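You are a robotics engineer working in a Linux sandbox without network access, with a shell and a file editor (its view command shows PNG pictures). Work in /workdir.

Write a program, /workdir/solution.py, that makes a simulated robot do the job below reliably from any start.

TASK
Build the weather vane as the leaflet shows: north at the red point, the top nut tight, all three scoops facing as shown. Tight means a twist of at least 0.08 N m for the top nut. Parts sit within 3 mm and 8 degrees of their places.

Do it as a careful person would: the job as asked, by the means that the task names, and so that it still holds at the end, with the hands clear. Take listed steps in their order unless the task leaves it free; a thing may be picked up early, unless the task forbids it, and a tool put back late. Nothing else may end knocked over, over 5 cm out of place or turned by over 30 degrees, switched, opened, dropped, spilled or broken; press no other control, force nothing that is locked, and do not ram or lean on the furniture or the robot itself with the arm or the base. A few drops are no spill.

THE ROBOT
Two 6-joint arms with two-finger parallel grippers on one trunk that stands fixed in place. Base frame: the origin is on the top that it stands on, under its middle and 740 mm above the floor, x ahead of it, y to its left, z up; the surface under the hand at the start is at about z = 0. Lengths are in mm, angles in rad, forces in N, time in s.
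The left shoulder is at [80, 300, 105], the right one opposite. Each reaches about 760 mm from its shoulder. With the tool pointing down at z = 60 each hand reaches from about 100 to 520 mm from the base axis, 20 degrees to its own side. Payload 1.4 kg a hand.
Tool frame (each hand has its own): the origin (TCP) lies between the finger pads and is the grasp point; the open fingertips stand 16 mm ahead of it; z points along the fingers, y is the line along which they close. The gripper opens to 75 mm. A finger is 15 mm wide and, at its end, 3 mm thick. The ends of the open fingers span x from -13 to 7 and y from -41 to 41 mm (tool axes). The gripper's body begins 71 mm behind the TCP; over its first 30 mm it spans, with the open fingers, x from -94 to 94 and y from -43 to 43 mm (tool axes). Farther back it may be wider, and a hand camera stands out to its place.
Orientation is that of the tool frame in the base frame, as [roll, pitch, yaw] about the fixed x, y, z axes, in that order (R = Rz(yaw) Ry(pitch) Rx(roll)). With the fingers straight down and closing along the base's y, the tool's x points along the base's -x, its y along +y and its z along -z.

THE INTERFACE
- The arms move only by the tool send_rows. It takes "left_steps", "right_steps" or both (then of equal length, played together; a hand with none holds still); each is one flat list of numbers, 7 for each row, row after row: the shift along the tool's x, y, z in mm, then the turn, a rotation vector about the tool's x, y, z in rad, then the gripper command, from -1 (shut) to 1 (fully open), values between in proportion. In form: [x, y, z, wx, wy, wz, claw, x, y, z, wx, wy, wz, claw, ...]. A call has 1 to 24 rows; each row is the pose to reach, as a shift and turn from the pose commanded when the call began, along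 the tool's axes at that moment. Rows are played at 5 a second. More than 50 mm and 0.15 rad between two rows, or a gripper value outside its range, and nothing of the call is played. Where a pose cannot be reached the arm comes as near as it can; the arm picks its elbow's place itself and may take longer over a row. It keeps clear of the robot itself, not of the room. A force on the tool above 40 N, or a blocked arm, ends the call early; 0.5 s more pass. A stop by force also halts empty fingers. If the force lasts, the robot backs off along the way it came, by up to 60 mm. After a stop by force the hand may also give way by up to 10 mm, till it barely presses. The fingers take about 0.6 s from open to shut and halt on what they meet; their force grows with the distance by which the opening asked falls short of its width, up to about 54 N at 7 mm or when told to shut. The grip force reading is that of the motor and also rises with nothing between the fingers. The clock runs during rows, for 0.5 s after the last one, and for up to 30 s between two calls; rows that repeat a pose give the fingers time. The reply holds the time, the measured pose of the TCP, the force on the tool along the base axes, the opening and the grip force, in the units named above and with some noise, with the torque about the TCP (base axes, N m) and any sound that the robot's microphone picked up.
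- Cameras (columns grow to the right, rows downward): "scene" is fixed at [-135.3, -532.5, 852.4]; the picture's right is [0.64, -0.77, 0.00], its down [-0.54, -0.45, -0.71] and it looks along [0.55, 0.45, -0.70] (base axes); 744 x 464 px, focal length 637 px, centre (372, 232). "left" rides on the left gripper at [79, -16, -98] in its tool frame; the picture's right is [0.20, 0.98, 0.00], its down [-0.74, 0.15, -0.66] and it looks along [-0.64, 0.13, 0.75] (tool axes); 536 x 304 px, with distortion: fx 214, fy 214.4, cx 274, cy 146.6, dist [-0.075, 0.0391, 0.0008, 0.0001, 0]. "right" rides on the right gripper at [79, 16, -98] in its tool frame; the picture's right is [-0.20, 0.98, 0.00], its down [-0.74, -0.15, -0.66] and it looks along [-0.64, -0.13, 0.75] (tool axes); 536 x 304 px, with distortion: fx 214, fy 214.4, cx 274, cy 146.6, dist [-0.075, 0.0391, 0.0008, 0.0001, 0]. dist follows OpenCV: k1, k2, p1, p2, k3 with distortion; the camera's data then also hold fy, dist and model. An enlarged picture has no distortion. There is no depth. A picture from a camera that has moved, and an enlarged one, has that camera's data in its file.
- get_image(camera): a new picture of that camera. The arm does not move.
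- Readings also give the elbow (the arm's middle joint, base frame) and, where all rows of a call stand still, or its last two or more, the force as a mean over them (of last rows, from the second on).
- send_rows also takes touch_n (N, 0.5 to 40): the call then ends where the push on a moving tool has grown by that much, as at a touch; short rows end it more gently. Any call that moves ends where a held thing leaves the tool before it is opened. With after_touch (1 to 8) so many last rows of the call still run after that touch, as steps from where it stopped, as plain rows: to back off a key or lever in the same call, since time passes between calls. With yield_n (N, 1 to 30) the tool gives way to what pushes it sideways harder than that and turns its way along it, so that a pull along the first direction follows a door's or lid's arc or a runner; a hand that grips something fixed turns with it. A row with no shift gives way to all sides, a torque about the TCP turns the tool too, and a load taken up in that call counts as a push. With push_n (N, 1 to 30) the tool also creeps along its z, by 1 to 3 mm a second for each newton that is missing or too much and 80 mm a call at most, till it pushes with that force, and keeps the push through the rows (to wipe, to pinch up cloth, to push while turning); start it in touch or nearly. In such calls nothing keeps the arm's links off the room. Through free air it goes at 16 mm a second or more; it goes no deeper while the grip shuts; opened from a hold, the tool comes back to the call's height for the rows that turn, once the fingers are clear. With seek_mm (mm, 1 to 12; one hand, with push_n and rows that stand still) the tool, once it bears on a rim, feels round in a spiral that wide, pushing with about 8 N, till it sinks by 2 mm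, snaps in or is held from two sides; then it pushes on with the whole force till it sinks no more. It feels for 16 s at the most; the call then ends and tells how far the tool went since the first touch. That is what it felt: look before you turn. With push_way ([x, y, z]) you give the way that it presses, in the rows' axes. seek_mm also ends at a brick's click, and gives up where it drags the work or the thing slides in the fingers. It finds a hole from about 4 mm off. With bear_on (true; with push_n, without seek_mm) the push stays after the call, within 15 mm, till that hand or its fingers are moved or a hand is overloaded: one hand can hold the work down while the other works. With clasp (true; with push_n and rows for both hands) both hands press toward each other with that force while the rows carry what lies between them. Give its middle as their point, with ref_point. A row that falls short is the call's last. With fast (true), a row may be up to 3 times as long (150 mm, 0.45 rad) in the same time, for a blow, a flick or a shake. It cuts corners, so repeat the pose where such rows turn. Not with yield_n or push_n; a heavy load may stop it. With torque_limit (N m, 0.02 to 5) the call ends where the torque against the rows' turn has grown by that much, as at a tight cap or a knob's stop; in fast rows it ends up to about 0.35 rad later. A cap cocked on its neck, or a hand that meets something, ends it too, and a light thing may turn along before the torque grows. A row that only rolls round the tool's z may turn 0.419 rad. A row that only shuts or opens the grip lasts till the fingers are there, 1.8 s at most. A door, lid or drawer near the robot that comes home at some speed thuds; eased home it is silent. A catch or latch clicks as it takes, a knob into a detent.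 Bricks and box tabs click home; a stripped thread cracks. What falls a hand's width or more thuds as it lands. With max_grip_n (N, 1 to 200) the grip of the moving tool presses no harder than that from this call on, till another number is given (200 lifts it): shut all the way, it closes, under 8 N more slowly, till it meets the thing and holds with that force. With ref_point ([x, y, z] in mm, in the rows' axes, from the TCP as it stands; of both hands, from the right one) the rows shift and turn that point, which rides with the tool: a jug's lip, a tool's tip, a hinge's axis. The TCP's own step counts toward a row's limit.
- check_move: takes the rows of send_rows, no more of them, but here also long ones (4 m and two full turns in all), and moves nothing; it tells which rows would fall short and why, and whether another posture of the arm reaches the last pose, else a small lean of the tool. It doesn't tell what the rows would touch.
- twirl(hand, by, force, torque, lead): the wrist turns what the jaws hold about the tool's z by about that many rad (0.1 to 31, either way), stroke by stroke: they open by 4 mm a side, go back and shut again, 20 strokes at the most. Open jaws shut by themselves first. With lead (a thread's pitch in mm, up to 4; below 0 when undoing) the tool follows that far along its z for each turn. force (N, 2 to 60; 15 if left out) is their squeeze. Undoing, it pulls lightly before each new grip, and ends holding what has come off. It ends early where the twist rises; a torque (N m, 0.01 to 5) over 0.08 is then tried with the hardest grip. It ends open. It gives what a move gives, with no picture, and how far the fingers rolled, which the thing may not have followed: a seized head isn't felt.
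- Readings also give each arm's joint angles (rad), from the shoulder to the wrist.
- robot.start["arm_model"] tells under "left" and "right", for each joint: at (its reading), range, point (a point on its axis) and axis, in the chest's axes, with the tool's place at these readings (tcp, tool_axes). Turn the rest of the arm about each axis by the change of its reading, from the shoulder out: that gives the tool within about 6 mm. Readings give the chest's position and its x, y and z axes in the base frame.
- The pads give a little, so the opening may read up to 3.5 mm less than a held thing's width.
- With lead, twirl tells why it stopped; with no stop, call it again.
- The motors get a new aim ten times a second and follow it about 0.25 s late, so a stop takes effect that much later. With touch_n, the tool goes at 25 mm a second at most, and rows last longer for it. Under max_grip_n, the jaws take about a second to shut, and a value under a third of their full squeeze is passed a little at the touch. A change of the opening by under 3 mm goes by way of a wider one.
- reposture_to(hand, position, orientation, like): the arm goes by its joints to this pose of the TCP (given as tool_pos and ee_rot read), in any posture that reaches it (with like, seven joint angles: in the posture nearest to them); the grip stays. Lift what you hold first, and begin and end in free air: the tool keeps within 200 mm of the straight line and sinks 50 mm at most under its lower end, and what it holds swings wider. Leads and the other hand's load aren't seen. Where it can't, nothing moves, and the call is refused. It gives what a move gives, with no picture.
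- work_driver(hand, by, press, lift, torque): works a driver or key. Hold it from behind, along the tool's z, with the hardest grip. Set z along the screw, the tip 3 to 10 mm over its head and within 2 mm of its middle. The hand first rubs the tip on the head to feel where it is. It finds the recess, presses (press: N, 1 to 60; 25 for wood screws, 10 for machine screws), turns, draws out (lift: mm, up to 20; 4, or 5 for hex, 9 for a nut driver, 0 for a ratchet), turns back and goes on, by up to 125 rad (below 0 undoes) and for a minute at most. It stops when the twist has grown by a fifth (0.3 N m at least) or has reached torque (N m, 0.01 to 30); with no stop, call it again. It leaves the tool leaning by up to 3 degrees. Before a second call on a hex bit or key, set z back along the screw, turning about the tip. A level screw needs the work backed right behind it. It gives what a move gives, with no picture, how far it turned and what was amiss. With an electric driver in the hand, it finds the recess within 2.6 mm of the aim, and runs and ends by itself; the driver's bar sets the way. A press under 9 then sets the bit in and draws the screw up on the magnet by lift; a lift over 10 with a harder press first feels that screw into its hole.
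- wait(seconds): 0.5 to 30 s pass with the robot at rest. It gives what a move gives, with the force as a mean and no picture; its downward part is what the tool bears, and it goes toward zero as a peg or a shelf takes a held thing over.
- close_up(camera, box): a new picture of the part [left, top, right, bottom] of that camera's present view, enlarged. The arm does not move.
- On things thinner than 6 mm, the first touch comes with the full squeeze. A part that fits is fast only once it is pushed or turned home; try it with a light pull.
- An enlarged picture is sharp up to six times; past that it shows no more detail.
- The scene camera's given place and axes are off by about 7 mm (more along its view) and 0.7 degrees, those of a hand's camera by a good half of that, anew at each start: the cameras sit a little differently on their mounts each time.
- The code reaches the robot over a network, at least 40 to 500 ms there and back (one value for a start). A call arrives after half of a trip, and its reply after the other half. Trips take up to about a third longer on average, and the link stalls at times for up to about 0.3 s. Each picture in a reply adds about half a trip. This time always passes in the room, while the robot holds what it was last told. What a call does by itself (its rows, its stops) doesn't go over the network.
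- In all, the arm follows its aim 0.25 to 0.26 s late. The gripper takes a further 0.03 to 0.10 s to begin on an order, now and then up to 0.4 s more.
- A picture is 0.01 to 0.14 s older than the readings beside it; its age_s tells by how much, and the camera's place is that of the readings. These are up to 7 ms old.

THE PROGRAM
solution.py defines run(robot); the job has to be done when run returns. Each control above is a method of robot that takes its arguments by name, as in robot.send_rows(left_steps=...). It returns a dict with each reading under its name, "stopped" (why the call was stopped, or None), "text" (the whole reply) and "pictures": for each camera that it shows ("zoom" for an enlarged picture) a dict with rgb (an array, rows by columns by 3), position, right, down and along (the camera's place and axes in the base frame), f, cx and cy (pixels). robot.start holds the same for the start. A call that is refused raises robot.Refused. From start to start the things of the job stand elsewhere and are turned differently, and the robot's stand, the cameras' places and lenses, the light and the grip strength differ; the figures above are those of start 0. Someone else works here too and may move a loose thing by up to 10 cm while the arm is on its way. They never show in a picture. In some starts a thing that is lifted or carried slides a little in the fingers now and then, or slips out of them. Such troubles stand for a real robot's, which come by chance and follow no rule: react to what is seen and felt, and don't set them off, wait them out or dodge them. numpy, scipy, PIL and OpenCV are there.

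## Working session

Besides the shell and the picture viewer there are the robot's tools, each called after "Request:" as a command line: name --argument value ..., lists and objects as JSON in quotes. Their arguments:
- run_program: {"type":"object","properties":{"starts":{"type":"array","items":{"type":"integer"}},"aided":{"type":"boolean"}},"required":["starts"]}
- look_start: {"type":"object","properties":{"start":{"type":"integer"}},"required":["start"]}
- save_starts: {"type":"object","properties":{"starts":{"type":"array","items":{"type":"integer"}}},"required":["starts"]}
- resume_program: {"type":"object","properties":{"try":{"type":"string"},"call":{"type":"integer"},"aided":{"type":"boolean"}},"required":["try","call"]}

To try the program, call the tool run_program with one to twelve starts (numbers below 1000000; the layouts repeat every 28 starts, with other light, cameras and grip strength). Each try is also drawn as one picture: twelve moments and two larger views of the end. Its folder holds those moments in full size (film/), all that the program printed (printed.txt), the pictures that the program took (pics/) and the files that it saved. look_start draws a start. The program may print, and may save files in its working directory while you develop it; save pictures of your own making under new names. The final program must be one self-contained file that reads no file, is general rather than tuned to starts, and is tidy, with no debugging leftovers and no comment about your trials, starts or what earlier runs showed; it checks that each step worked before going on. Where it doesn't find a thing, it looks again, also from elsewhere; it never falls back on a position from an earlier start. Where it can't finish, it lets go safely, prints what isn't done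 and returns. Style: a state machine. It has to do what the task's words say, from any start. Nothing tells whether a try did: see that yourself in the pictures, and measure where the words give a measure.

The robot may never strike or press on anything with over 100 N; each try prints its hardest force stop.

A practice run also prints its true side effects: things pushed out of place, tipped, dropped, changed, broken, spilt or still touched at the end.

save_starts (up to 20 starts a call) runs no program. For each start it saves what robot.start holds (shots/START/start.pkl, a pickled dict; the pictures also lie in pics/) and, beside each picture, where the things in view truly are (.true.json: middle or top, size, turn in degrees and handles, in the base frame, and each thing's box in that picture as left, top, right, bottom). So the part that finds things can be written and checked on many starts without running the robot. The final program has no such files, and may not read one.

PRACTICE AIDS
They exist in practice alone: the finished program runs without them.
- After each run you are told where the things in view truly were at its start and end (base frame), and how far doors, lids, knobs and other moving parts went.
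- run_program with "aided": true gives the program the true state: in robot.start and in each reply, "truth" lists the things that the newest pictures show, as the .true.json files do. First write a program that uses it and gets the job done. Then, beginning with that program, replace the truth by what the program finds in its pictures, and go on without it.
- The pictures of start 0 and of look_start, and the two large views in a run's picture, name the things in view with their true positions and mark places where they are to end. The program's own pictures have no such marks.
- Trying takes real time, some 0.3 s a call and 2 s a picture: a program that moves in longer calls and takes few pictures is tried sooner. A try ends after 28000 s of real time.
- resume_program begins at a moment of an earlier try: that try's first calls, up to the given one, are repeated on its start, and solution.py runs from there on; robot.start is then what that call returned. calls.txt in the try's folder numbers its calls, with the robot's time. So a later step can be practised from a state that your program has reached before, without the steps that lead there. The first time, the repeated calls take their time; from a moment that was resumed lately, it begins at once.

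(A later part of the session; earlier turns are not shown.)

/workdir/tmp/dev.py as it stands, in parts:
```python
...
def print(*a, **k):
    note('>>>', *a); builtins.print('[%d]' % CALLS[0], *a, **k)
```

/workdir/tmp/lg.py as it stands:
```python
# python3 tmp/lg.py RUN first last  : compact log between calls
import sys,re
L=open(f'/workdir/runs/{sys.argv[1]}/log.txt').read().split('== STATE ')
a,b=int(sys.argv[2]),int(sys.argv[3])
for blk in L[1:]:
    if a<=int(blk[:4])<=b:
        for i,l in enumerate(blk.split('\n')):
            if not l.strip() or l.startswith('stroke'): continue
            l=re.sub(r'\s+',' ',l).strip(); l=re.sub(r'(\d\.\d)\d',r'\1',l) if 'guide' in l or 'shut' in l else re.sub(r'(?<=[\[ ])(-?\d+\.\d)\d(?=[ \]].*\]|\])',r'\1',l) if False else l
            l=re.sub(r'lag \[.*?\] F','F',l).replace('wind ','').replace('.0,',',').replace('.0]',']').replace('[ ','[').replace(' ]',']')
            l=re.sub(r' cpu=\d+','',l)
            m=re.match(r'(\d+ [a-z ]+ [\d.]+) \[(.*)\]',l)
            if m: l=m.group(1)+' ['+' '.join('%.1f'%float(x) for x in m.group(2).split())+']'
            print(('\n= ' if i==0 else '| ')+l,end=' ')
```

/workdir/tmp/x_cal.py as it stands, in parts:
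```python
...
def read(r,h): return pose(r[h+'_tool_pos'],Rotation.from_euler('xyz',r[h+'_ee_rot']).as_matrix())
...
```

```bash
cd /workdir; python3 tmp/lg.py 023_start84 405 545
```

```text
= 0409_check_nut t=952 | truth 410 top nut [319, 0, 170] -26.0 0 | 131 anchor 0.00 [0.0 0.0 0.0 0.0 0.0 0.0] | 132 check nut 0.56 [-0.2 -0.3 0.6 -0.7 0.0 0.7] 
= 0410_choose_nut t=952 | 133 wheel 0.72 [-1.7 0.5 -0.3 -0.0 -0.1 0.1] 
= 0412_locate_scoop t=957 | 134 lead scoop 0.54 [3.8 -2.8 11.8 -24.4 -101.8 -31.3] 
= 0414_prepare_scoop t=960 | plan scoop right cost 1.5 lean 76 turn 0.0 plan 
= 0414_take_scoop t=960 | 135 look scoop 0.62 [0.7 0.8 0.7 -0.4 -0.0 -0.2] | >>> Setback: the scoop is not where it was. 
= 0420_recover_scoop t=978 
= 0420_choose_scoop t=978 | 136 wheel 0.74 [1.1 -0.3 0.0 -0.0 -0.1 -0.3] 
= 0423_locate_scoop t=982 | 137 lead scoop 0.56 [4.9 -0.2 11.3 109.4 3.5 142.4] 
= 0425_prepare_scoop t=987 | plan scoop right cost 0.9 lean 76 turn 0.0 plan 
= 0425_take_scoop t=987 | 138 look scoop 0.59 [-1.2 -0.0 1.2 -0.2 0.3 0.5] | [433 t1005] shut F [-0.2 -0.2 0.3] w 38.4 26.3 
= 0434_carry_scoop t=1007 | truth 435 scoop [401, -391, 35] 90.0 76 | 139 held scoop 0.48 [1.0 -1.0 -0.7 3.5 0.3 -0.7] 
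= 0436_fit_scoop t=1015 | truth 439 scoop [303, 64, 203] 109.0 0 | 140 wheel 0.38 [-1.1 0.1 -0.4 -0.2 -0.9 -0.4] | 141 wheel 0.38 [-1.1 0.1 -0.4 -0.2 -0.9 -0.4] | 142 anchor 0.56 [-2.0 -1.3 0.6 0.1 0.1 0.1] | 143 anchor 0.55 [-0.9 0.1 -0.7 -0.1 -0.0 -0.0] | 144 held scoop 0.44 [1.6 -0.1 1.1 0.1 0.5 -0.4] | 145 held scoop 0.44 [1.6 -0.1 1.1 0.1 0.5 -0.4] | truth 442 scoop [302, 63, 194] 109.0 0 | 146 wheel 0.40 [-0.9 0.2 -0.0 -0.3 -0.7 0.0] | 147 wheel 0.40 [-0.9 0.2 -0.0 -0.3 -0.7 0.0] | 148 anchor 0.56 [-2.0 -1.3 0.6 0.1 0.1 0.1] | 149 anchor 0.59 [-0.7 0.3 -0.4 -0.1 -0.0 -0.0] | 150 held scoop 0.45 [-0.7 -0.5 -0.2 1.2 -0.7 -3.7] | 151 held scoop 0.45 [-0.7 -0.5 -0.2 1.2 -0.7 -3.7] | [444 t1033] guide [18. 0.] h=19.4 F [0.5 -0.1 1.4] w 38.4 25.8 [-4.7 -6.5 14.9 14.6 -13.6 -0.4] | [445 t1035] guide [18. 0.] h=18.9 F [0.5 -0.0 1.1] w 38.4 26.4 [-5.7 -6.3 14.4 14.7 -13.7 -0.2] | [446 t1036] guide [18. 0.] h=17.3 F [0.2 -0.0 0.7] w 38.4 25.7 [-7.5 -5.8 12.8 14.7 -13.6 -0] | [447 t1042] guide [8. -3.] h=-5.5 F [-1.1 -1.8 0.4] w 38.1 26.7 [-3.6 -2.9 -5.3 -2.2 0.8 0.5] | [448 t1044] guide [0 -3] h=-5.5 F [0.0 0.8 3.3] w 38.1 25.8 [-3.6 -1.9 -5.4 -1.4 0.4 0.3] | [449 t1046] guide [0 -5] h=-6.2 F [-0.3 0.8 5.4] w 38.1 26.0 [-2.6 -2.3 -6.1 -1.3 0.2 0.3] | [450 t1048] guide [0. -0.] h=-4.1 F [0.1 -1.7 0.1] w 38.1 26.4 [-2.1 -1.8 -4.0 -0.3 0.2 -0.1] 
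= 0452_check_scoop t=1051 | truth 453 three-armed wheel [314, 14, 147] 111.0 3 | truth 453 scoop [298, 65, 168] 112.0 4 | 152 wheel 0.47 [-1.4 -0.4 1.5 -1.7 -0.6 1.3] | 153 anchor 0.36 [-1.8 -0.7 1.9 -0.0 -0.0 0.0] | 154 check scoop 0.44 [-1.6 0.8 -3.5 -0.5 -0.9 -0.9] | 155 wheel 0.46 [-0.9 0.6 -0.4 -1.0 0.7 0.2] | 156 anchor 0.33 [-0.8 0.8 0.5 -0.1 0.1 -0.0] | 157 check scoop 0.43 [-0.8 2.1 -4.0 -0.1 0.2 0.5] | 158 wheel 0.46 [-1.9 -1.6 1.4 -1.3 -0.2 -0.5] | 159 anchor 0.38 [-1.2 -1.4 1.6 -0.1 -0.0 -0.1] | 160 check scoop 0.58 [-3.0 0.9 -3.9 -0.6 -0.2 1.1] | 161 wheel 0.41 [0.7 -0.6 1.1 -0.5 -0.5 0.6] | 162 anchor 0.42 [0.9 -0.4 1.6 -0.0 -0.0 0.0] | 163 check scoop 0.47 [-1.5 1.4 -4.9 -0.1 0.1 1.2] | 164 wheel 0.47 [-1.6 -1.1 1.8 -0.8 0.1 0.2] | 165 anchor 0.50 [-1.6 -0.9 2.1 -0.1 0.1 0.0] | 166 check scoop 0.42 [-0.1 0.4 -4.5 0.2 0.0 0.4] | >>> Setback: the scoop does not sit right. 
= 0461_recover_scoop t=1066 
= 0461_choose_scoop t=1066 | 167 wheel 0.64 [-0.4 -0.6 0.3 -0.9 -0.5 0.3] 
= 0463_locate_scoop t=1072 | 168 lead scoop 0.55 [2.7 2.4 12.4 -95.6 -26.1 -125.3] 
= 0465_prepare_scoop t=1076 | plan scoop right cost 1.5 lean 76 turn 0.0 plan 
= 0465_take_scoop t=1076 | 169 look scoop 0.56 [0.1 0.9 0.5 -0.0 0.3 0.9] | [473 t1093] shut F [1.4 -0.0 0.7] w 38.4 26.1 
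= 0474_carry_scoop t=1096 | truth 475 scoop [362, -261, 36] 117.0 76 | 170 held scoop 0.49 [1.0 -0.5 -0.4 1.2 0.8 -0.3] 
= 0477_fit_scoop t=1105 | truth 479 scoop [285, 59, 168] 121.0 7 | 171 wheel 0.34 [-1.4 -0.2 1.2 0.6 -1.1 7.6] | 172 wheel 0.34 [-1.4 -0.2 1.2 0.6 -1.1 7.6] | 173 anchor 0.48 [-1.2 -0.9 1.8 -0.0 -0.1 -0.0] | 174 anchor 0.32 [0.5 0.3 -1.4 -0.0 -0.0 0.0] | 175 held scoop 0.38 [1.4 -0.1 1.8 -1.1 -2.2 1.0] | 176 held scoop 0.38 [1.4 -0.1 1.8 -1.1 -2.2 1.0] | truth 482 three-armed wheel [309, 12, 147] 133.0 3 | truth 482 scoop [290, 63, 195] 118.0 3 | truth 482 scoop [275, 52, 168] 132.0 5 | 177 wheel 0.28 [-0.4 0.2 -0.4 0.2 -0.7 3.5] | 178 wheel 0.28 [-0.4 0.2 -0.4 0.2 -0.7 3.5] | 179 anchor 0.30 [-0.5 -0.5 0.2 -0.0 0.0 0.0] | 180 anchor 0.28 [0.1 0.0 -0.8 0.0 0.0 -0.0] | 181 held scoop 0.29 [-0.0 0.5 -1.3 -18.1 -7.7 -0.4] | 182 held scoop 0.29 [-0.0 0.5 -1.3 -18.1 -7.7 -0.4] | [484 t1126] guide [18. 0.] h=28.7 F [1.1 -0.4 3] w 38.4 25.8 [-4.5 -4.1 23.9 2.3 -20.7 -1.5] | [485 t1127] guide [18. 0.] h=28.8 F [2.1 -1.3 2.9] w 38.4 25.7 [-5.0 -4.3 23.8 3.0 -21.0 -2.2] | [486 t1128] guide [18. 0.] h=26.4 F [2.3 -0.6 1.5] w 38.4 25.3 [-5.9 -5.7 21.5 2.6 -20.9 -2.6] | [487 t1130] guide [18. 0.] h=26.3 F [1.8 -1.0 1.8] w 38.4 25.8 [-6.0 -5.6 21.4 2.6 -20.9 -2.6] | [488 t1136] guide [8. -3.] h=-17.5 F [-0.3 -1.1 -0.2] w 38.4 26.3 [-5.6 -5.9 -17.2 -4.1 1.2 -0] | [489 t1138] guide [0 -3] h=-17.9 F [0.0 -0.4 3.3] w 38.4 25.9 [-5.1 -4.0 -17.6 -3.2 0.8 -0.1] | [490 t1140] guide [0 -5] h=-18.6 F [1.4 -0.5 4.8] w 38.4 25.5 [-5.6 -4.1 -18.3 -3.3 0.7 -0.3] | [491 t1142] guide [0. -0.] h=-11.5 F [1.2 0.1 0.2] w 38.4 26.1 [-3.9 -2.0 -11.3 -1.3 0.3 -0.5] | >>> Setback: the scoop does not go in. 
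= 0491_recover_scoop t=1142 
= 0492_carry_scoop t=1143 | truth 493 three-armed wheel [307, 10, 149] 140.0 3 | truth 493 scoop [284, 57, 170] 117.0 20 | truth 493 scoop [271, 45, 176] 140.0 1 | 183 held scoop 0.32 [-0.2 -0.2 -0.1 3.5 1.6 -0.4] 
= 0493_put_down_scoop t=1143 | [497 t1162] guide [0 -1] h=-1.1 F [1.9 -0.0 0.9] w 38.4 25.9 [-1.3 -0.2 0.6 0.0 0.7 0.1] | [498 t1163] guide [0. -0.] h=-0.2 F [0.6 0.2 1.3] w 38.4 25.9 [-0.5 0.3 0.3 0.0 0.3 0.2] | >>> Setback: the scoop had to be laid down again. 
= 0500_recover_scoop t=1167 
= 0500_choose_scoop t=1167 | truth 503 scoop [232, -315, 19] 102.0 75 | truth 503 scoop [279, 55, 168] 129.0 3 | 184 wheel 0.56 [-2.0 1.5 1.2 -0.7 -0.5 10.1] 
= 0503_locate_scoop t=1172 | 185 lead scoop 0.53 [-10.3 5.7 8.3 104.7 -13.7 135.2] 
= 0505_prepare_scoop t=1176 | plan scoop right cost 0.2 lean 75 turn 0.0 plan 
= 0505_take_scoop t=1176 | 186 look scoop 0.53 [-0.0 1.1 0.3 0.5 -0.0 0.9] | [513 t1192] shut F [0.0 -0.1 0.2] w 39.0 26.0 
= 0514_carry_scoop t=1194 | truth 515 scoop [318, -227, 37] 78.0 76 | 187 held scoop 0.51 [1.1 -1.1 -0.8 -0.4 -0.1 -0.1] 
= 0516_fit_scoop t=1200 | truth 518 scoop [292, 44, 208] 126.0 1 | truth 518 scoop [277, 56, 167] 129.0 11 | 188 wheel 0.28 [-0.1 -0.1 2.4 0.1 1.3 -2.5] | 189 wheel 0.28 [-0.1 -0.1 2.4 0.1 1.3 -2.5] | 190 anchor 0.33 [-1.2 -1.8 1.8 -0.1 0.0 0.0] | 191 anchor 0.31 [-0.9 2.2 -1.4 -0.1 -0.0 0.0] | 192 held scoop 0.36 [2.4 -1.2 2.2 0.2 -0.4 0.1] | 193 held scoop 0.36 [2.4 -1.2 2.2 0.2 -0.4 0.1] | truth 521 scoop [281, 52, 193] 127.0 1 | truth 521 scoop [265, 43, 168] 142.0 8 | 194 wheel 0.26 [0.3 0.7 -1.1 -0.4 -0.3 3.5] | 195 wheel 0.26 [0.3 0.7 -1.1 -0.4 -0.3 3.5] | 196 anchor 0.16 [-0.3 -0.8 1.6 -0.0 -0.0 -0.0] | 197 anchor 0.31 [0.3 1.4 -1.2 -0.0 -0.0 -0.0] | 198 held scoop 0.29 [-2.9 -0.5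 -0.2 1.7 1.1 -4.0] | 199 held scoop 0.29 [-2.9 -0.5 -0.2 1.7 1.1 -4.0] | [523 t1216] guide [18. 0.] h=19.5 F [0.2 -0.1 1.5] w 39.0 26.0 [-6.7 -4.0 15.0 4.6 -19.5 -0.2] | [524 t1217] guide [18. 0.] h=18.1 F [0.5 -0.6 1.2] w 39.0 25.9 [-8.4 -3.1 13.5 4.7 -19.5 0] | [525 t1223] guide [8. -3.] h=-8.6 F [-1.2 -1.9 0.3] w 39.0 25.8 [-3.3 -4.4 -8.3 -2.9 0.9 0.3] | [526 t1225] guide [0 -3] h=-8.9 F [0.1 0.2 2.7] w 39.0 26.0 [-2.1 -3.1 -8.7 -2.0 0.8 0.1] | [527 t1227] guide [0 -5] h=-9.9 F [-0.8 -0.2 3.7] w 39.0 25.9 [-1.5 -2.7 -9.6 -1.9 0.7 0.1] | [528 t1229] guide [0. -0.] h=-5.2 F [-0.8 -1.1 0.1] w 39.0 25.7 [-0.7 -0.6 -5.1 -0.6 0.5 -0] | >>> Setback: the scoop does not go in. 
= 0528_recover_scoop t=1229 | truth 531 scoop [279, 54, 181] 132.0 3 | truth 531 scoop [265, 42, 172] 143.0 4 | base shift 0.53 [-3.68 -1.68 0. 0. 0. -0.64] 
= 0531_carry_scoop t=1235 | 200 held scoop 0.58 [-13.5 -12.2 -11.3 81.6 80.1 10.7] 
= 0532_put_down_scoop t=1235 | !! call 534 send_rows stopped in row 24 (right hand): the held thing left the tool; the commanded pose is now the measured one ['stopped in row 24 (right hand): the held thing left the tool; the commanded pose is now the measured one'] | >>> Setback: the right arm was held up (stopped in row 24 (right hand): the held thing left the tool; the commanded pose is now the measured one). 
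= 0534_recover_scoop t=1250 
= 0535_carry_scoop t=1252 | truth 536 north sign [380, 5, 51] -88.0 0 | truth 536 east sign [320, -58, 51] -178.0 0 | truth 536 west sign [317, 65, 51] -178.0 0 | truth 536 mast sleeve [319, 4, 60] -23.0 0 | truth 536 arrow [318, 4, 115] 98.0 0 | truth 536 scoop [644, -30, 10] 135.0 90 | truth 536 scoop [260, 36, 168] 154.0 4 | truth 536 top nut [319, 4, 170] -24.0 0 | truth 536 compass base [319, 4, 90] -88.0 0 | >>> Setback: the scoop has slipped out. 
= 0536_recover_scoop t=1252 
= 0536_choose_scoop t=1252 | 201 wheel 0.53 [2.6 4.2 1.0 -0.3 -0.6 26.4] 
= 0539_locate_scoop t=1259 | 202 lead scoop 0.35 [49.8 -19.7 -100.6 -10.8 -38.0 4.2] | 203 survey | 204 lead scoop 0.29 [-3.7 -3.4 11.1 -99.5 -3.5 93.5] | 205 lead scoop 0.58 [4.2 -25.9 -27.6 100.1 38.4 -99.5] | 206 lead scoop 0.24 [8.2 -11.8 3.3 11.4 88.5 -26.6] | 207 survey | 208 survey | 209 survey | 210 survey | 211 survey | 212 survey | 213 survey | 214 survey | 215 survey | 216 lead scoop 0.35 [-13.9 4.9 2.5 53.8 -111.2 125.3] | 217 survey | 218 survey | 219 survey | 220 survey | 221 lead scoop 0.54 [29.4 12.8 -13.1 -5.2 85.9 21.9] | 222 lead scoop 0.55 [6.8 2.5 8.3 -104.1 -14.2 -135.8] 
```

```bash
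cd /workdir; cat tmp/lg.py; ls runs/ | tail -12; ls runs/023_start58 | head -20; for s in 58 73 74 109 92; do echo == $s; grep -n "Setback" runs/023_start$s/printed.txt | head; done
```

```text
# python3 tmp/lg.py RUN first last  : compact log between calls
import sys,re
L=open(f'/workdir/runs/{sys.argv[1]}/log.txt').read().split('== STATE ')
a,b=int(sys.argv[2]),int(sys.argv[3])
for blk in L[1:]:
    if a<=int(blk[:4])<=b:
        for i,l in enumerate(blk.split('\n')):
            if not l.strip() or l.startswith('stroke'): continue
            l=re.sub(r'\s+',' ',l).strip(); l=re.sub(r'(\d\.\d)\d',r'\1',l) if 'guide' in l or 'shut' in l else re.sub(r'(?<=[\[ ])(-?\d+\.\d)\d(?=[ \]].*\]|\])',r'\1',l) if False else l
            l=re.sub(r'lag \[.*?\] F','F',l).replace('wind ','').replace('.0,',',').replace('.0]',']').replace('[ ','[').replace(' ]',']')
            l=re.sub(r' cpu=\d+','',l)
            m=re.match(r'(\d+ [a-z ]+ [\d.]+) \[(.*)\]',l)
            if m: l=m.group(1)+' ['+' '.join('%.1f'%float(x) for x in m.group(2).split())+']'
            print(('\n= ' if i==0 else '| ')+l,end=' ')
020_start45
020_start53
021_start0
022_start28
023_start109
023_start58
023_start63
023_start73
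023_start74
023_start84
023_start92
023_start96
calls.txt
dbg
film
film.png
log.pkl
log.txt
pics
printed.txt
solution.py
st
== 58
1:[107] Setback: the south does not go in.
2:[503] Setback: the scoop had to be laid down again.
3:[574] Setback: the scoop is not seen in the hand.
== 73
1:[136] Setback: the north does not go in.
2:[534] Setback: the scoop had to be laid down again.
== 74
1:[141] Setback: the north does not go in.
2:[152] Setback: the north does not go in.
== 109
1:[140] Setback: the north does not go in.
2:[154] Setback: the north does not go in.
3:[509] Setback: the scoop does not go in.
== 92
1:[457] Setback: the scoop does not go in.
```

```bash
cd /workdir; cat src/f_arm.py src/c_parts.py
```

```text
# ---------------------------------------------------------------- moving an arm

class Setback(Exception):
    """A step went wrong; the job may go on after a new look."""


class Refusal(Setback):
    """The robot would not make a move that was planned."""


# Spreads of an arm's errors: six joint zeros, the pose of its foot and the pose of its camera.
SPREADS = np.r_[np.array([0.4, 0.5, 1.5, 2, 2, 2.5]) * DEG, 6, 4, 2.5, np.array([0.2, 0.4, 0.2]) * DEG,
                3, 3, 3, np.array([0.2, 0.3, 0.2]) * DEG]
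USUAL_ERRORS = np.r_[np.zeros(10), -0.85 * DEG, np.zeros(7)]
JOINT_SPRINGS = np.array([80, 80, 80, 10, 10, 10]) * 1000.0


class Link:
    """The robot and its latest readings, which both arms share."""

    def __init__(self, robot):
        self.robot = robot
        self.note(robot.start)

    def note(self, reply):
        self.readings = reply
        self.poses = {name: pose(reply[f'{name}_tool_pos'],
                                 Rotation.from_euler('xyz', reply[f'{name}_ee_rot']).as_matrix())
                      for name in ('left', 'right')}


class Arm:
    """One arm. Joint angles are as read; poses are true ones unless they are called read."""

    def __init__(self, link, name):
        self.link, self.name, self.side = link, name, 1 if name == 'left' else -1
        self.aim, self.opening = self.read_pose(), 75.0
        view = View(link.robot.start['pictures'][name])
        palm = view.log[int(view.centre[1] + 1.3 * PALM * view.f):-8, view.size[0] // 3:-view.size[0] // 3]
        self.cast = np.median(palm[..., ::2] - palm[..., 1:2], (0, 1))
        self.mount, self.lens = inv(self.aim) @ view.pose, (view.f, view.centre + 0.5, view.size)
        self.errors, self.sightings, self.fingers = USUAL_ERRORS.copy(), [], None
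        self.held, self.grip = None, np.eye(4)

    def reading(self, what):
        return self.link.readings[f'{self.name}_{what}']

    def read_pose(self):
        return self.link.poses[self.name]

    @property
    def q(self):
        return inverse(self.side, self.read_pose())

    @property
    def tool(self):
        return self.tool_at(self.q)

    @property
    def aimed(self):
        """Where the tool would be if it had followed its command."""
        return self.tool_at(inverse(self.side, self.aim))

    @property
    def empty(self):
        return self.reading('grip_width') < 1.2

    def foot(self, errors):
        return shifted(turned_about(np.eye(4), np.array([60, 300 * self.side, 60]), errors[9:12]), errors[6:9])

    def tool_at(self, q, errors=None):
        errors = self.errors if errors is None else errors
        return self.foot(errors) @ forward(self.side, q + errors[:6] + sag(self.side, q))

    def camera(self, errors=None):
        """The camera's pose in the tool's frame."""
        errors = self.errors if errors is None else errors
        return nudged(self.mount, errors[12:])

    def joints(self, T):
        q = inverse(self.side, inv(self.foot(self.errors)) @ T) - self.errors[:6]
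        return q - sag(self.side, q)

    def load(self, opening=None):
        """Balls round the hand and round what it holds, in the tool's frame."""
        balls = hand_balls(self.side, self.reading('grip_width') if opening is None else opening)
        return np.vstack([balls, placed(self.held.shape.filling, self.grip)]) if self.held else balls

    def balls(self, q, load):
        """Centres (n, balls, 3) and radii of the load's balls and then of the links', for joint angles (n, 6)."""
        q = np.atleast_2d(q)
        shoulder, elbow, wrist, cuff, tool = chain(self.side, q + self.errors[:6] + sag(self.side, q))
        links = [wrist + cuff @ [x, 0, -WRIST] for x in (70, 40)]
        links += [wrist + t * (elbow - wrist) for t in (0, 0.2, 0.4, 0.6, 0.8)]
        links += [elbow + t * (shoulder - elbow) for t in (0, 0.2, 0.4, 0.6, 0.8)]
        centres = apply(self.foot(self.errors), np.concatenate([carried(load, tool), np.stack(links, 1)], 1))
        return centres, np.r_[load[:, 3], 38, 38, 45, 42, 42, 42, 50, 52, 45, 42, 42, 45]

    def body(self, q=None, load=None):
        """Balls (x, y, z, radius) round the whole arm, at one or more postures."""
        centres, radii = self.balls(self.q if q is None else q, self.load() if load is None else load)
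        return np.c_[centres.reshape(-1, 3), np.tile(radii, len(centres))]

    def steps(self, read_poses):
        """The arguments of a call that has one row for each read pose."""
        claw = np.clip(self.opening / 37.5 - 1, -1, 1)
        steps = inv(self.aim) @ np.array(read_poses)
        return {f'{self.name}_steps': [float(value) for D in steps for value in (*D[:3, 3], *rotvec(D), claw)]}

    def play(self, read_poses, rest=0, **options):
        """Plays one row for each read pose. Returns why the robot stopped, if it did."""
        read_poses = list(read_poses) + [read_poses[-1]] * rest
        if not np.isfinite(read_poses).all():
            raise Setback(f'the {self.name} arm cannot reach that far')
        for first in range(0, len(read_poses), 24):
            chunk = read_poses[first:first + 24]
            reply = self.link.robot.send_rows(**self.steps(chunk), **options)
            self.link.note(reply)
            self.aim = chunk[-1]
            if reply['stopped'] or 'out of reach' in reply['text']:
                self.aim = self.read_pose()
                return reply['stopped'] or 'out of reach'
        return None

    def allows(self, route):
        """Whether the robot, which keeps clear of itself, would go along a route of joint angles."""
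        poses = self.rows(route, 12)
        picks = np.unique(np.linspace(0, len(poses) - 1, 24).astype(int))
        return 'fall short' not in self.link.robot.check_move(**self.steps([poses[i] for i in picks]))['text']

    def rows(self, route, pace):
        """Read poses along a route of joint angles, eased at both ends, at most pace mm apart."""
        route = np.vstack([inverse(self.side, self.aim), route])
        fine = np.vstack([np.linspace(a, b, 12, endpoint=False) for a, b in zip(route, route[1:])] + [route[-1]])
        poses = forward(self.side, fine)
        shifts = np.linalg.norm(np.diff(poses[:, :3, 3], axis=0), axis=1)
        turns = Rotation.from_matrix(poses[1:, :3, :3] @ poses[:-1, :3, :3].transpose(0, 2, 1)).magnitude()
        clock = np.r_[0, np.cumsum(np.maximum(shifts / pace, turns / min(0.135, pace / 150)) + 1e-9)]
        speeds = np.r_[0.5, np.ones(int(np.ceil(clock[-1])) - 1), 0.5] if clock[-1] > 1 else np.ones(1)
        ticks = np.cumsum(speeds) / speeds.sum() * clock[-1]
        return list(forward(self.side, np.stack([np.interp(ticks, clock, column) for column in fine.T], -1)))

    def follow(self, route, pace=40, rest=0):
        """Goes along a route of joint angles through free air; if something is in the way, it stops pushing."""
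        stopped = self.play(self.rows(route, pace), rest)
        miss = difference(self.aim, self.read_pose())
        if not stopped and (norm(miss[:3]) > 20 or norm(miss[3:]) > 6 * DEG):
            stopped = self.play(self.rows([self.q], 10), 2) or 'it touches something'
        if stopped:
            raise Setback(f'the {self.name} arm was held up ({stopped})')

    def line(self, T):
        """Joint angles along the straight way to a pose."""
        start = self.aimed
        step = difference(T, start)
        count = int(max(norm(step[:3]) / 15, norm(step[3:]) / 0.08)) + 1
        route = self.joints(np.array([nudged(start, step * k / count) for k in range(1, count + 1)]))
        if slack(route).min() < 0:
            raise Setback(f'the {self.name} arm cannot reach that far')
        return route

    def glide(self, T, pace=15, rest=0):
        self.follow(self.line(T), pace, rest)

    def settle(self, T, within=0.8, tries=2):
        """Brings the tool to a pose close by, making up for the friction in the joints."""
        for _ in range(tries):
            miss = difference(T, self.tool)
            if norm(miss[:3]) < within and norm(miss[3:]) < within * DEG:
                break
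            self.glide(nudged(self.aimed, 0.7 * miss), 6, 2)

    def pressing(self, T, point, force):
        """The read pose to command so that the tool, held at T by what it touches at point, pushes with force."""
        q = self.joints(T)
        tools = forward(self.side, q + np.vstack([np.zeros(6), 1e-4 * np.eye(6)]))
        places = tools @ np.r_[apply(inv(T), point), 1]
        torques = (places[1:, :3] - places[0, :3]) @ force / 1e-4
        return forward(self.side, q + torques / JOINT_SPRINGS)

    def set_jaws(self, opening, rest=0, **options):
        self.opening = opening
        self.play([self.aim], rest, **options)

    def blind(self, local):
        """Which points, given in the camera's frame, are out of its picture or behind the open hand."""
        f, centre, size = self.lens
        pixels = local[..., :2] / np.maximum(local[..., 2:], 1) * f + centre
        mask = np.ones(size[::-1], np.uint8)
        mask[14:int(centre[1] + PALM * f) - 6, 20:-20] = 0
        for *place, radius in placed(finger_pair(75), inv(self.camera())):
            spot = np.array(place[:2]) / place[2] * f + centre
            cv2.circle(mask, tuple(spot.astype(int)), int(radius / place[2] * f + 7), 1, -1)
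        pixels = np.clip(np.nan_to_num(pixels), 0, size - 1).astype(int)
        return mask[pixels[..., 1], pixels[..., 0]] > 0

    def look(self, points=None, border=12):
        """A picture of the hand's camera, enlarged round the points if there are any."""
        f, centre, size = self.lens
        if points is None:
            picture = self.link.robot.get_image(camera=self.name)['pictures'][self.name]
        else:
            local = apply(inv(self.tool @ self.camera()), points)
            flat = local[:, :2] / np.maximum(local[:, 2:], 20)
            square = np.minimum(np.sum(flat ** 2, 1, keepdims=True), 2)
            pixels = np.clip(flat * (1 - 0.075 * square + 0.039 * square ** 2) * f + centre, 0, size)
            low, high = pixels.min(0), pixels.max(0)
            half = np.clip(np.max(((high - low) / 2 + border) / size), 0.09, 0.5) * size
            middle = np.clip((low + high) / 2, half, size - half)
            frame = [int(round(value)) for value in (*(middle - half), *(middle + half))]
            picture = self.link.robot.close_up(camera=self.name, box=frame)['pictures']['zoom']
        view = View(picture, self.cast)
        self.link.poses[self.name] = view.pose @ inv(self.mount)
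        view.pose = self.tool @ self.camera()
        return view

# ---------------------------------------------------------------- the kit

BOARD_TOP = 11.0
DISC_TOP, SOCKET_TOP, SOCKET_RING, SHOULDER, MAST_TOP = 17.0, 28.6, 62.0, 147.0, 158.0
WHEEL_RING, WHEEL_SOCKET_FLOOR, WHEEL_SOCKET_TOP = 66.0, 4.0, 18.0
STEM_BACK, STEM_END = -7.0, -38.0
RACK_X, RACK_FLOOR, RACK_TOP = 145.0, 4.0, 16.0


def base_shape():
    """The compass base; its origin lies on the board and its x points north."""
    solids = [(lathe([(78, 0), (80, 2), (80, DISC_TOP - 2), (79.4, DISC_TOP - 0.6), (78, DISC_TOP)], 96), 'any'),
              (lathe([(4, DISC_TOP), (4, SHOULDER - 1), (3.2, SHOULDER)], 20), 'any'),
              (lathe([(2.9, SHOULDER), (2.9, MAST_TOP - 1), (2, MAST_TOP)], 20), 'any')]
    lines, star = [], []
    for turn in np.arange(4) * np.pi / 2:
        socket = box((SOCKET_RING - 6.75, SOCKET_RING + 6.75), 23.4, (DISC_TOP, SOCKET_TOP))
        solids.append((spun(socket, turn), 'dark'))
        lines.append((spun(frame(5.4, 14.4, SOCKET_TOP, (SOCKET_RING, 0)), turn), Z, 'any'))
        star.append(spun(np.array([[51.3, 0, DISC_TOP], [11.8, 11.8, DISC_TOP]]), turn))
    return Shape(solids, lines + [(np.vstack(star), Z, 'dark')], 2.5)


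def sign_shape(tone):
    """A sign faces along x; its origin is the foot of its tab."""
    plate = np.vstack([box(5, 32.6, (12.7, 45.3)), box(3.6, 34, (12.7, 45.3)), box(3.6, 32.6, (12, 46))])
    return Shape([(plate, tone), (box(5, 12.2, (0, 12.5)), tone)])


def tube_shape(radius, height, tone, solids=(), lines=()):
    bores = [(ring(4.3, height), Z, 'dark'), (ring(4.3, 0)[::-1], -Z, 'dark')]
    return Shape([(lathe([(radius, 0), (radius, height)]), tone), *solids], [*bores, *lines])


def arrow_shape():
    def section(x, width, height):
        return box((x, x), width, (20.5 - height / 2, 20.5 + height / 2))

    shaft = np.vstack([section(-46, 4.5, 7.5), section(64, 4.5, 7.5)])
    head = np.vstack([section(63.2, 8.5, 25), section(90, 7.5, 0.5)])
    tail = np.vstack([section(-45, 3, 6.5), section(-60.7, 3, 34), section(-88.3, 3, 34)])
    return tube_shape(9.5, 45, 'dark', [(part, 'dark') for part in (shaft, head, tail)])


def wheel_shape():
    solids, lines = [], []
    for turn in np.arange(3) * 2 * np.pi / 3:
        solids.append((spun(box((11, WHEEL_RING - 7), 8, (0.5, 7.5)), turn), 'any'))
        solids.append((spun(box((WHEEL_RING - 7.4, WHEEL_RING + 7.4), 14.8, (0, WHEEL_SOCKET_TOP)), turn), 'any'))
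        lines.append((spun(frame(7.4, 7.4, WHEEL_SOCKET_TOP, (WHEEL_RING, 0)), turn), Z, 'dark'))
    return tube_shape(12, 20, 'any', solids, lines)


def nut_shape():
    body = lathe([(7, 0), (13, 3.5), (13, 17.3), (11.4, 19.1), (5.9, 22)])
    return Shape([(body, 'any')], [(ring(5.9, 22), Z, 'any'), (ring(3, 0)[::-1], -Z, 'any')], 1)


class Scoop(Shape):
    """A scoop opens along x and has its stem below; its origin is the middle of its rim."""

    def __init__(self):
        forward_turn = rot(Y * np.pi / 2).T
        cup = lathe([(20 * np.cos(a), -20 * np.sin(a)) for a in np.linspace(0, 1.45, 9)], 40) @ forward_turn
        stem = box((STEM_BACK - 3.2, STEM_BACK + 3.2), 6.4, (STEM_END, -17))
        rings = [(ring(radius, depth, 40) @ forward_turn, X, 'any') for radius, depth in ((18.5, 0), (7.2, -16.9))]
        super().__init__([(cup, 'orange'), (stem, 'orange')], rings, 1.0)

    def hides(self, eye, points, margin=0.0):
        """The inside of the cup is in sight through its mouth."""
        mouth = eye + (points - eye) * eye[0] / np.maximum(eye[0] - points[:, :1], 1e-6)
        inside = (eye[0] > 0) & (np.linalg.norm(points, axis=1) < 19.2) & (np.linalg.norm(mouth, axis=1) < 18)
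        return super().hides(eye, points, margin) & ~inside


BASE = base_shape()
SIGNS = ('south', 'north', 'west', 'east')
ORDER = (*SIGNS, 'sleeve', 'arrow', 'wheel', 'nut', 'scoop', 'scoop', 'scoop')
SHAPES = {'south': sign_shape('blue'), 'north': sign_shape('red'), 'west': sign_shape('green'),
          'east': sign_shape('yellow'), 'sleeve': tube_shape(9, 65, 'any'), 'arrow': arrow_shape(),
          'wheel': wheel_shape(), 'nut': nut_shape(), 'scoop': Scoop()}
```

```bash
cd /workdir; cat > tmp/sc.py <<'EOF'
# scoop phase overview: python3 tmp/sc.py RUN...
import sys,re
for run in sys.argv[1:]:
    L=open(f'/workdir/runs/{run}/log.txt').read().split('== STATE ')
    print('#####',run)
    for blk in L[1:]:
        head=blk.split('\n')[0]
        if 'scoop' not in head: continue
        st=head.split()[0]
        if '_fit_' in st:
            hs=re.findall(r'guide \[([^\]]*)\] h=(-?[\d.]+)',blk)
            print(st,' '.join(h for _,h in hs), 'wheel', re.findall(r'\d+ wheel ([\d.]+)',blk)[::2], 'anch',re.findall(r'anchor ([\d.]+)',blk), 'held',re.findall(r'held scoop ([\d.]+)',blk)[::2], re.findall(r'Setback.*',blk))
        elif '_check_' in st:
            tr=re.findall(r'truth \d+ (three-armed wheel|scoop) (\[.*?\]) (\S+) (\S+)',blk)
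            print('   ',st,[(t[0][:5],t[1],t[3]) for t in tr][:4], [ (a,[round(float(x),1) for x in b.split()]) for a,b in re.findall(r'check scoop ([\d.]+) \[(.*?)\]',blk)], re.findall(r'Setback.*',blk))
        elif 'Setback' in blk: print('   ',st,re.findall(r'Setback.*',blk))
        elif '_prepare_' in st: print('   ',st,re.findall(r'plan .*',blk))
EOF
python3 tmp/sc.py 023_start58 023_start73 023_start74 023_start109 023_start92
```

```text
##### 023_start58
    0441_prepare_scoop ['plan scoop right cost 1.9 lean 90 turn 40.0 plan']
    0449_prepare_scoop ['plan scoop right cost 1.2 lean 90 turn 0.0 plan']
0462_fit_scoop 14.6 16.6 -0.2 -1.2 -2.4 0.5 wheel ['0.50', '0.39'] anch ['0.70', '0.62', '0.46', '0.50'] held ['0.47', '0.39'] []
    0477_check_scoop [('three', '[267.0, -14.0, 149.0]', '3')] [('0.59', [-3.6, -0.9, -3.2, 1.0, -1.2, 1.5]), ('0.38', [-0.2, -0.4, 0.8, 0.2, -0.8, 1.7])] []
    0484_prepare_scoop ['plan scoop right cost 8.0 lean 69 turn 0.0 plan_relay']
    0486_prepare_scoop ['plan scoop right cost 12.6 lean 61 turn 0.0 plan']
    0498_put_down_scoop ['Setback: the scoop had to be laid down again.']
    0509_prepare_scoop ['plan scoop right cost 1.5 lean 90 turn -80.0 plan']
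    0517_prepare_scoop ['plan scoop right cost 0.7 lean 90 turn 0.0 plan']
0528_fit_scoop 16.0 18.6 1.3 -1.0 -1.9 0.2 wheel ['0.56', '0.60'] anch ['0.63', '0.62', '0.62', '0.57'] held ['0.44', '0.45'] []
    0542_check_scoop [] [('0.55', [-0.3, -0.2, 0.8, 1.4, 0.6, -1.4])] []
    0548_prepare_scoop ['plan scoop right cost 1.9 lean 61 turn -90.0 plan']
    0559_prepare_scoop ['plan scoop right cost 1.1 lean 61 turn 0.0 plan']
0571_fit_scoop  wheel ['0.50'] anch ['0.73', '0.42'] held ['0.50'] ['Setback: the scoop is not seen in the hand.']
0580_fit_scoop 17.7 18.1 1.8 -3.0 -3.5 -0.6 wheel ['0.64', '0.55'] anch ['0.82', '0.57', '0.79', '0.44'] held ['0.47', '0.47'] []
    0594_check_scoop [] [('0.53', [0.5, -0.3, 0.4, -0.3, 0.0, -0.1])] []
    0595_check_scoop [] [('0.44', [0.5, 0.4, 1.1, -0.1, 1.5, -0.4])] []
    0596_check_scoop [] [('0.53', [0.6, -0.3, 0.4, -0.2, -0.1, -0.4])] []
    0597_check_scoop [] [('0.66', [0.7, 0.5, 0.7, -0.2, 0.2, -0.1])] []
##### 023_start73
    0468_prepare_scoop ['plan scoop right cost 2.0 lean 90 turn 30.0 plan']
    0476_prepare_scoop ['plan scoop right cost 1.3 lean 90 turn 0.0 plan']
0489_fit_scoop 18.5 18.3 -2.6 -4.5 -5.6 -2.0 wheel ['0.50', '0.45'] anch ['0.74', '0.49', '0.68', '0.49'] held ['0.42', '0.47'] []
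    0504_check_scoop [] [('0.55', [-0.5, -0.6, -0.6, -0.8, -0.5, 0.4])] []
    0510_prepare_scoop ['plan scoop right cost 2.0 lean 45 turn -60.0 plan']
    0518_prepare_scoop ['plan scoop right cost 2.0 lean 45 turn 0.0 plan']
    0529_put_down_scoop ['Setback: the scoop had to be laid down again.']
    0540_prepare_scoop ['plan scoop right cost 1.3 lean 64 turn 0.0 plan']
0553_fit_scoop 21.3 18.1 -2.1 -3.6 -4.9 -2.8 wheel ['0.60', '0.59'] anch ['0.67', '0.66', '0.65', '0.72'] held ['0.34', '0.47'] []
    0567_check_scoop [] [('0.53', [0.4, -0.6, 0.1, -0.1, -0.3, -1.3])] []
    0574_prepare_scoop ['plan scoop left cost 1.3 lean 61 turn 50.0 plan']
    0583_prepare_scoop ['plan scoop left cost 0.6 lean 61 turn 0.0 plan']
    0586_prepare_scoop ['plan scoop left cost 3.6 lean 64 turn 0.0 plan']
0597_fit_scoop 17.0 -0.1 -2.2 -2.6 -0.1 wheel ['0.50', '0.52'] anch ['0.64', '0.68', '0.62', '0.66'] held ['0.48', '0.47'] []
    0610_check_scoop [] [('0.58', [0.2, -0.5, -0.1, 0.4, 0.5, -0.2])] []
    0611_check_scoop [] [('0.55', [-1.0, -0.3, 0.5, -0.1, -1.8, 1.8])] []
    0612_check_scoop [] [('0.57', [0.2, -0.5, -0.1, 0.7, 0.5, -0.4])] []
    0613_check_scoop [] [('0.57', [-0.3, -0.9, -1.4, -0.1, 0.1, 0.1])] []
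##### 023_start74
    0464_prepare_scoop ['plan scoop right cost 0.1 lean 60 turn 0.0 plan']
0477_fit_scoop 16.6 1.9 -2.5 -4.3 -2.2 wheel ['0.63', '0.64'] anch ['0.72', '0.64', '0.72', '0.64'] held ['0.53', '0.48'] []
    0491_check_scoop [('three', '[319.0, 134.0, 149.0]', '3')] [('0.55', [-1.3, -0.3, -4.0, -0.1, -0.4, 0.2]), ('0.52', [-1.9, 2.4, -1.9, -0.1, 0.0, -1.3]), ('0.61', [-2.5, -0.1, -2.7, -0.3, -0.3, 0.4]), ('0.57', [-0.8, 1.7, -1.6, 0.5, -0.5, -2.4])] []
    0502_prepare_scoop ['plan scoop right cost 2.2 lean 61 turn -50.0 plan']
    0510_prepare_scoop ['plan scoop right cost 1.5 lean 61 turn 0.0 plan']
0523_fit_scoop 19.7 -1.4 -3.1 -3.9 -1.3 wheel ['0.50', '0.47'] anch ['0.72', '0.46', '0.71', '0.57'] held ['0.53', '0.51'] []
    0537_check_scoop [] [('0.63', [0.3, -0.2, 0.1, 0.3, -0.1, 0.1])] []
    0543_prepare_scoop ['plan scoop left cost 2.1 lean 21 turn 20.0 plan']
    0552_prepare_scoop ['plan scoop left cost 1.5 lean 21 turn 0.0 plan']
0566_fit_scoop 18.8 0.2 -4.0 -4.4 -1.9 wheel ['0.57', '0.51'] anch ['0.59', '0.64', '0.54', '0.65'] held ['0.52', '0.42'] []
    0579_check_scoop [] [('0.62', [0.4, 0.8, -2.1, -0.5, 0.0, -0.3])] []
    0580_check_scoop [] [('0.65', [0.5, 0.8, -2.0, -0.4, 0.0, -0.3])] []
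    0581_check_scoop [] [('0.64', [-0.1, 0.0, -0.7, -0.2, -0.2, -0.2])] []
    0582_check_scoop [] [('0.41', [-0.2, -0.2, 1.5, 0.5, -0.5, 0.6])] []
##### 023_start109
    0477_prepare_scoop ['plan scoop right cost 1.8 lean 45 turn -40.0 plan']
    0485_prepare_scoop ['plan scoop right cost 1.1 lean 45 turn 0.0 plan']
0497_fit_scoop 14.1 16.8 8.6 7.5 7.5 wheel ['0.60', '0.52'] anch ['0.61', '0.58', '0.60', '0.42'] held ['0.51', '0.49'] ['Setback: the scoop does not go in.']
0512_fit_scoop 18.9 17.5 0.1 -2.2 -3.4 -1.0 wheel ['0.61', '0.61'] anch ['0.69', '0.53', '0.68', '0.54'] held ['0.54', '0.56'] []
    0526_check_scoop [('three', '[306.0, 94.0, 147.0]', '3')] [('0.58', [-1.1, -0.3, -0.3, -0.5, -2.1, 6.2])] []
    0532_prepare_scoop ['plan scoop right cost 2.3 lean 64 turn 80.0 plan']
    0540_prepare_scoop ['plan scoop right cost 1.5 lean 64 turn 0.0 plan']
    0542_prepare_scoop ['plan scoop right cost 2.9 lean 90 turn 0.0 plan']
0555_fit_scoop 18.0 18.1 0.1 -1.1 -3.8 0.2 wheel ['0.66', '0.64'] anch ['0.56', '0.58', '0.54', '0.42'] held ['0.41', '0.39'] []
    0570_check_scoop [] [('0.56', [0.3, -0.2, 0.3, 0.3, 0.5, 0.2])] []
    0576_prepare_scoop ['plan scoop left cost 0.5 lean 61 turn 0.0 plan']
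0589_fit_scoop 18.1 20.2 18.4 -2.3 -4.8 -5.5 -1.9 wheel ['0.49', '0.49'] anch ['0.63', '0.63', '0.61', '0.68'] held ['0.50', '0.44'] []
    0604_check_scoop [] [('0.44', [0.3, -0.2, 0.3, 0.1, -0.3, 1.1])] []
    0605_check_scoop [] [('0.44', [0.4, -0.3, 0.4, 0.3, -0.2, 0.9])] []
    0606_check_scoop [] [('0.37', [-0.2, 0.2, 0.8, -0.0, -0.1, -0.2])] []
    0607_check_scoop [] [('0.55', [-1.1, -0.6, 0.8, 1.0, -1.8, 1.4])] []
##### 023_start92
    0432_prepare_scoop ['plan scoop right cost 0.5 lean 76 turn 0.0 plan']
0444_fit_scoop 19.7 17.4 -5.2 -5.4 -6.5 -2.5 wheel ['0.49', '0.55'] anch ['0.64', '0.41', '0.65', '0.47'] held ['0.46', '0.44'] ['Setback: the scoop does not go in.']
0460_fit_scoop 17.3 -2.9 -4.0 -4.8 -2.2 wheel ['0.55', '0.55'] anch ['0.66', '0.51', '0.66', '0.52'] held ['0.45', '0.45'] []
    0473_check_scoop [] [('0.61', [-0.9, 0.1, -2.4, 0.4, -1.3, -0.4])] []
    0479_prepare_scoop ['plan scoop right cost 3.4 lean 120 turn 0.0 plan_relay']
    0499_prepare_scoop ['plan scoop left cost 0.3 lean 60 turn 0.0 plan']
0513_fit_scoop 15.8 17.5 18.9 18.9 -0.0 -3.4 -4.2 1.1 wheel ['0.53', '0.55'] anch ['0.45', '0.45', '0.44', '0.48'] held ['0.48', '0.44'] []
    0530_check_scoop [] [('0.44', [0.5, -0.3, 0.2, -0.0, 0.0, -0.5])] []
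    0535_prepare_scoop ['plan scoop right cost 1.0 lean 45 turn -80.0 plan']
    0545_prepare_scoop ['plan scoop right cost 0.2 lean 45 turn 0.0 plan']
0557_fit_scoop 17.6 3.8 -1.5 -2.7 -1.3 wheel ['0.49', '0.45'] anch ['0.56', '0.64', '0.49', '0.57'] held ['0.44', '0.44'] []
    0571_check_scoop [] [('0.50', [0.1, -0.5, 0.3, 0.8, -0.5, -0.7])] []
    0572_check_scoop [] [('0.48', [0.1, -0.4, 0.3, 0.9, -0.3, -0.6])] []
    0573_check_scoop [] [('0.66', [0.5, -0.0, 0.4, -0.1, 0.3, 0.6])] []
    0574_check_scoop [] [('0.52', [0.0, 0.1, 0.2, -0.1, -0.2, 0.6])] []
```

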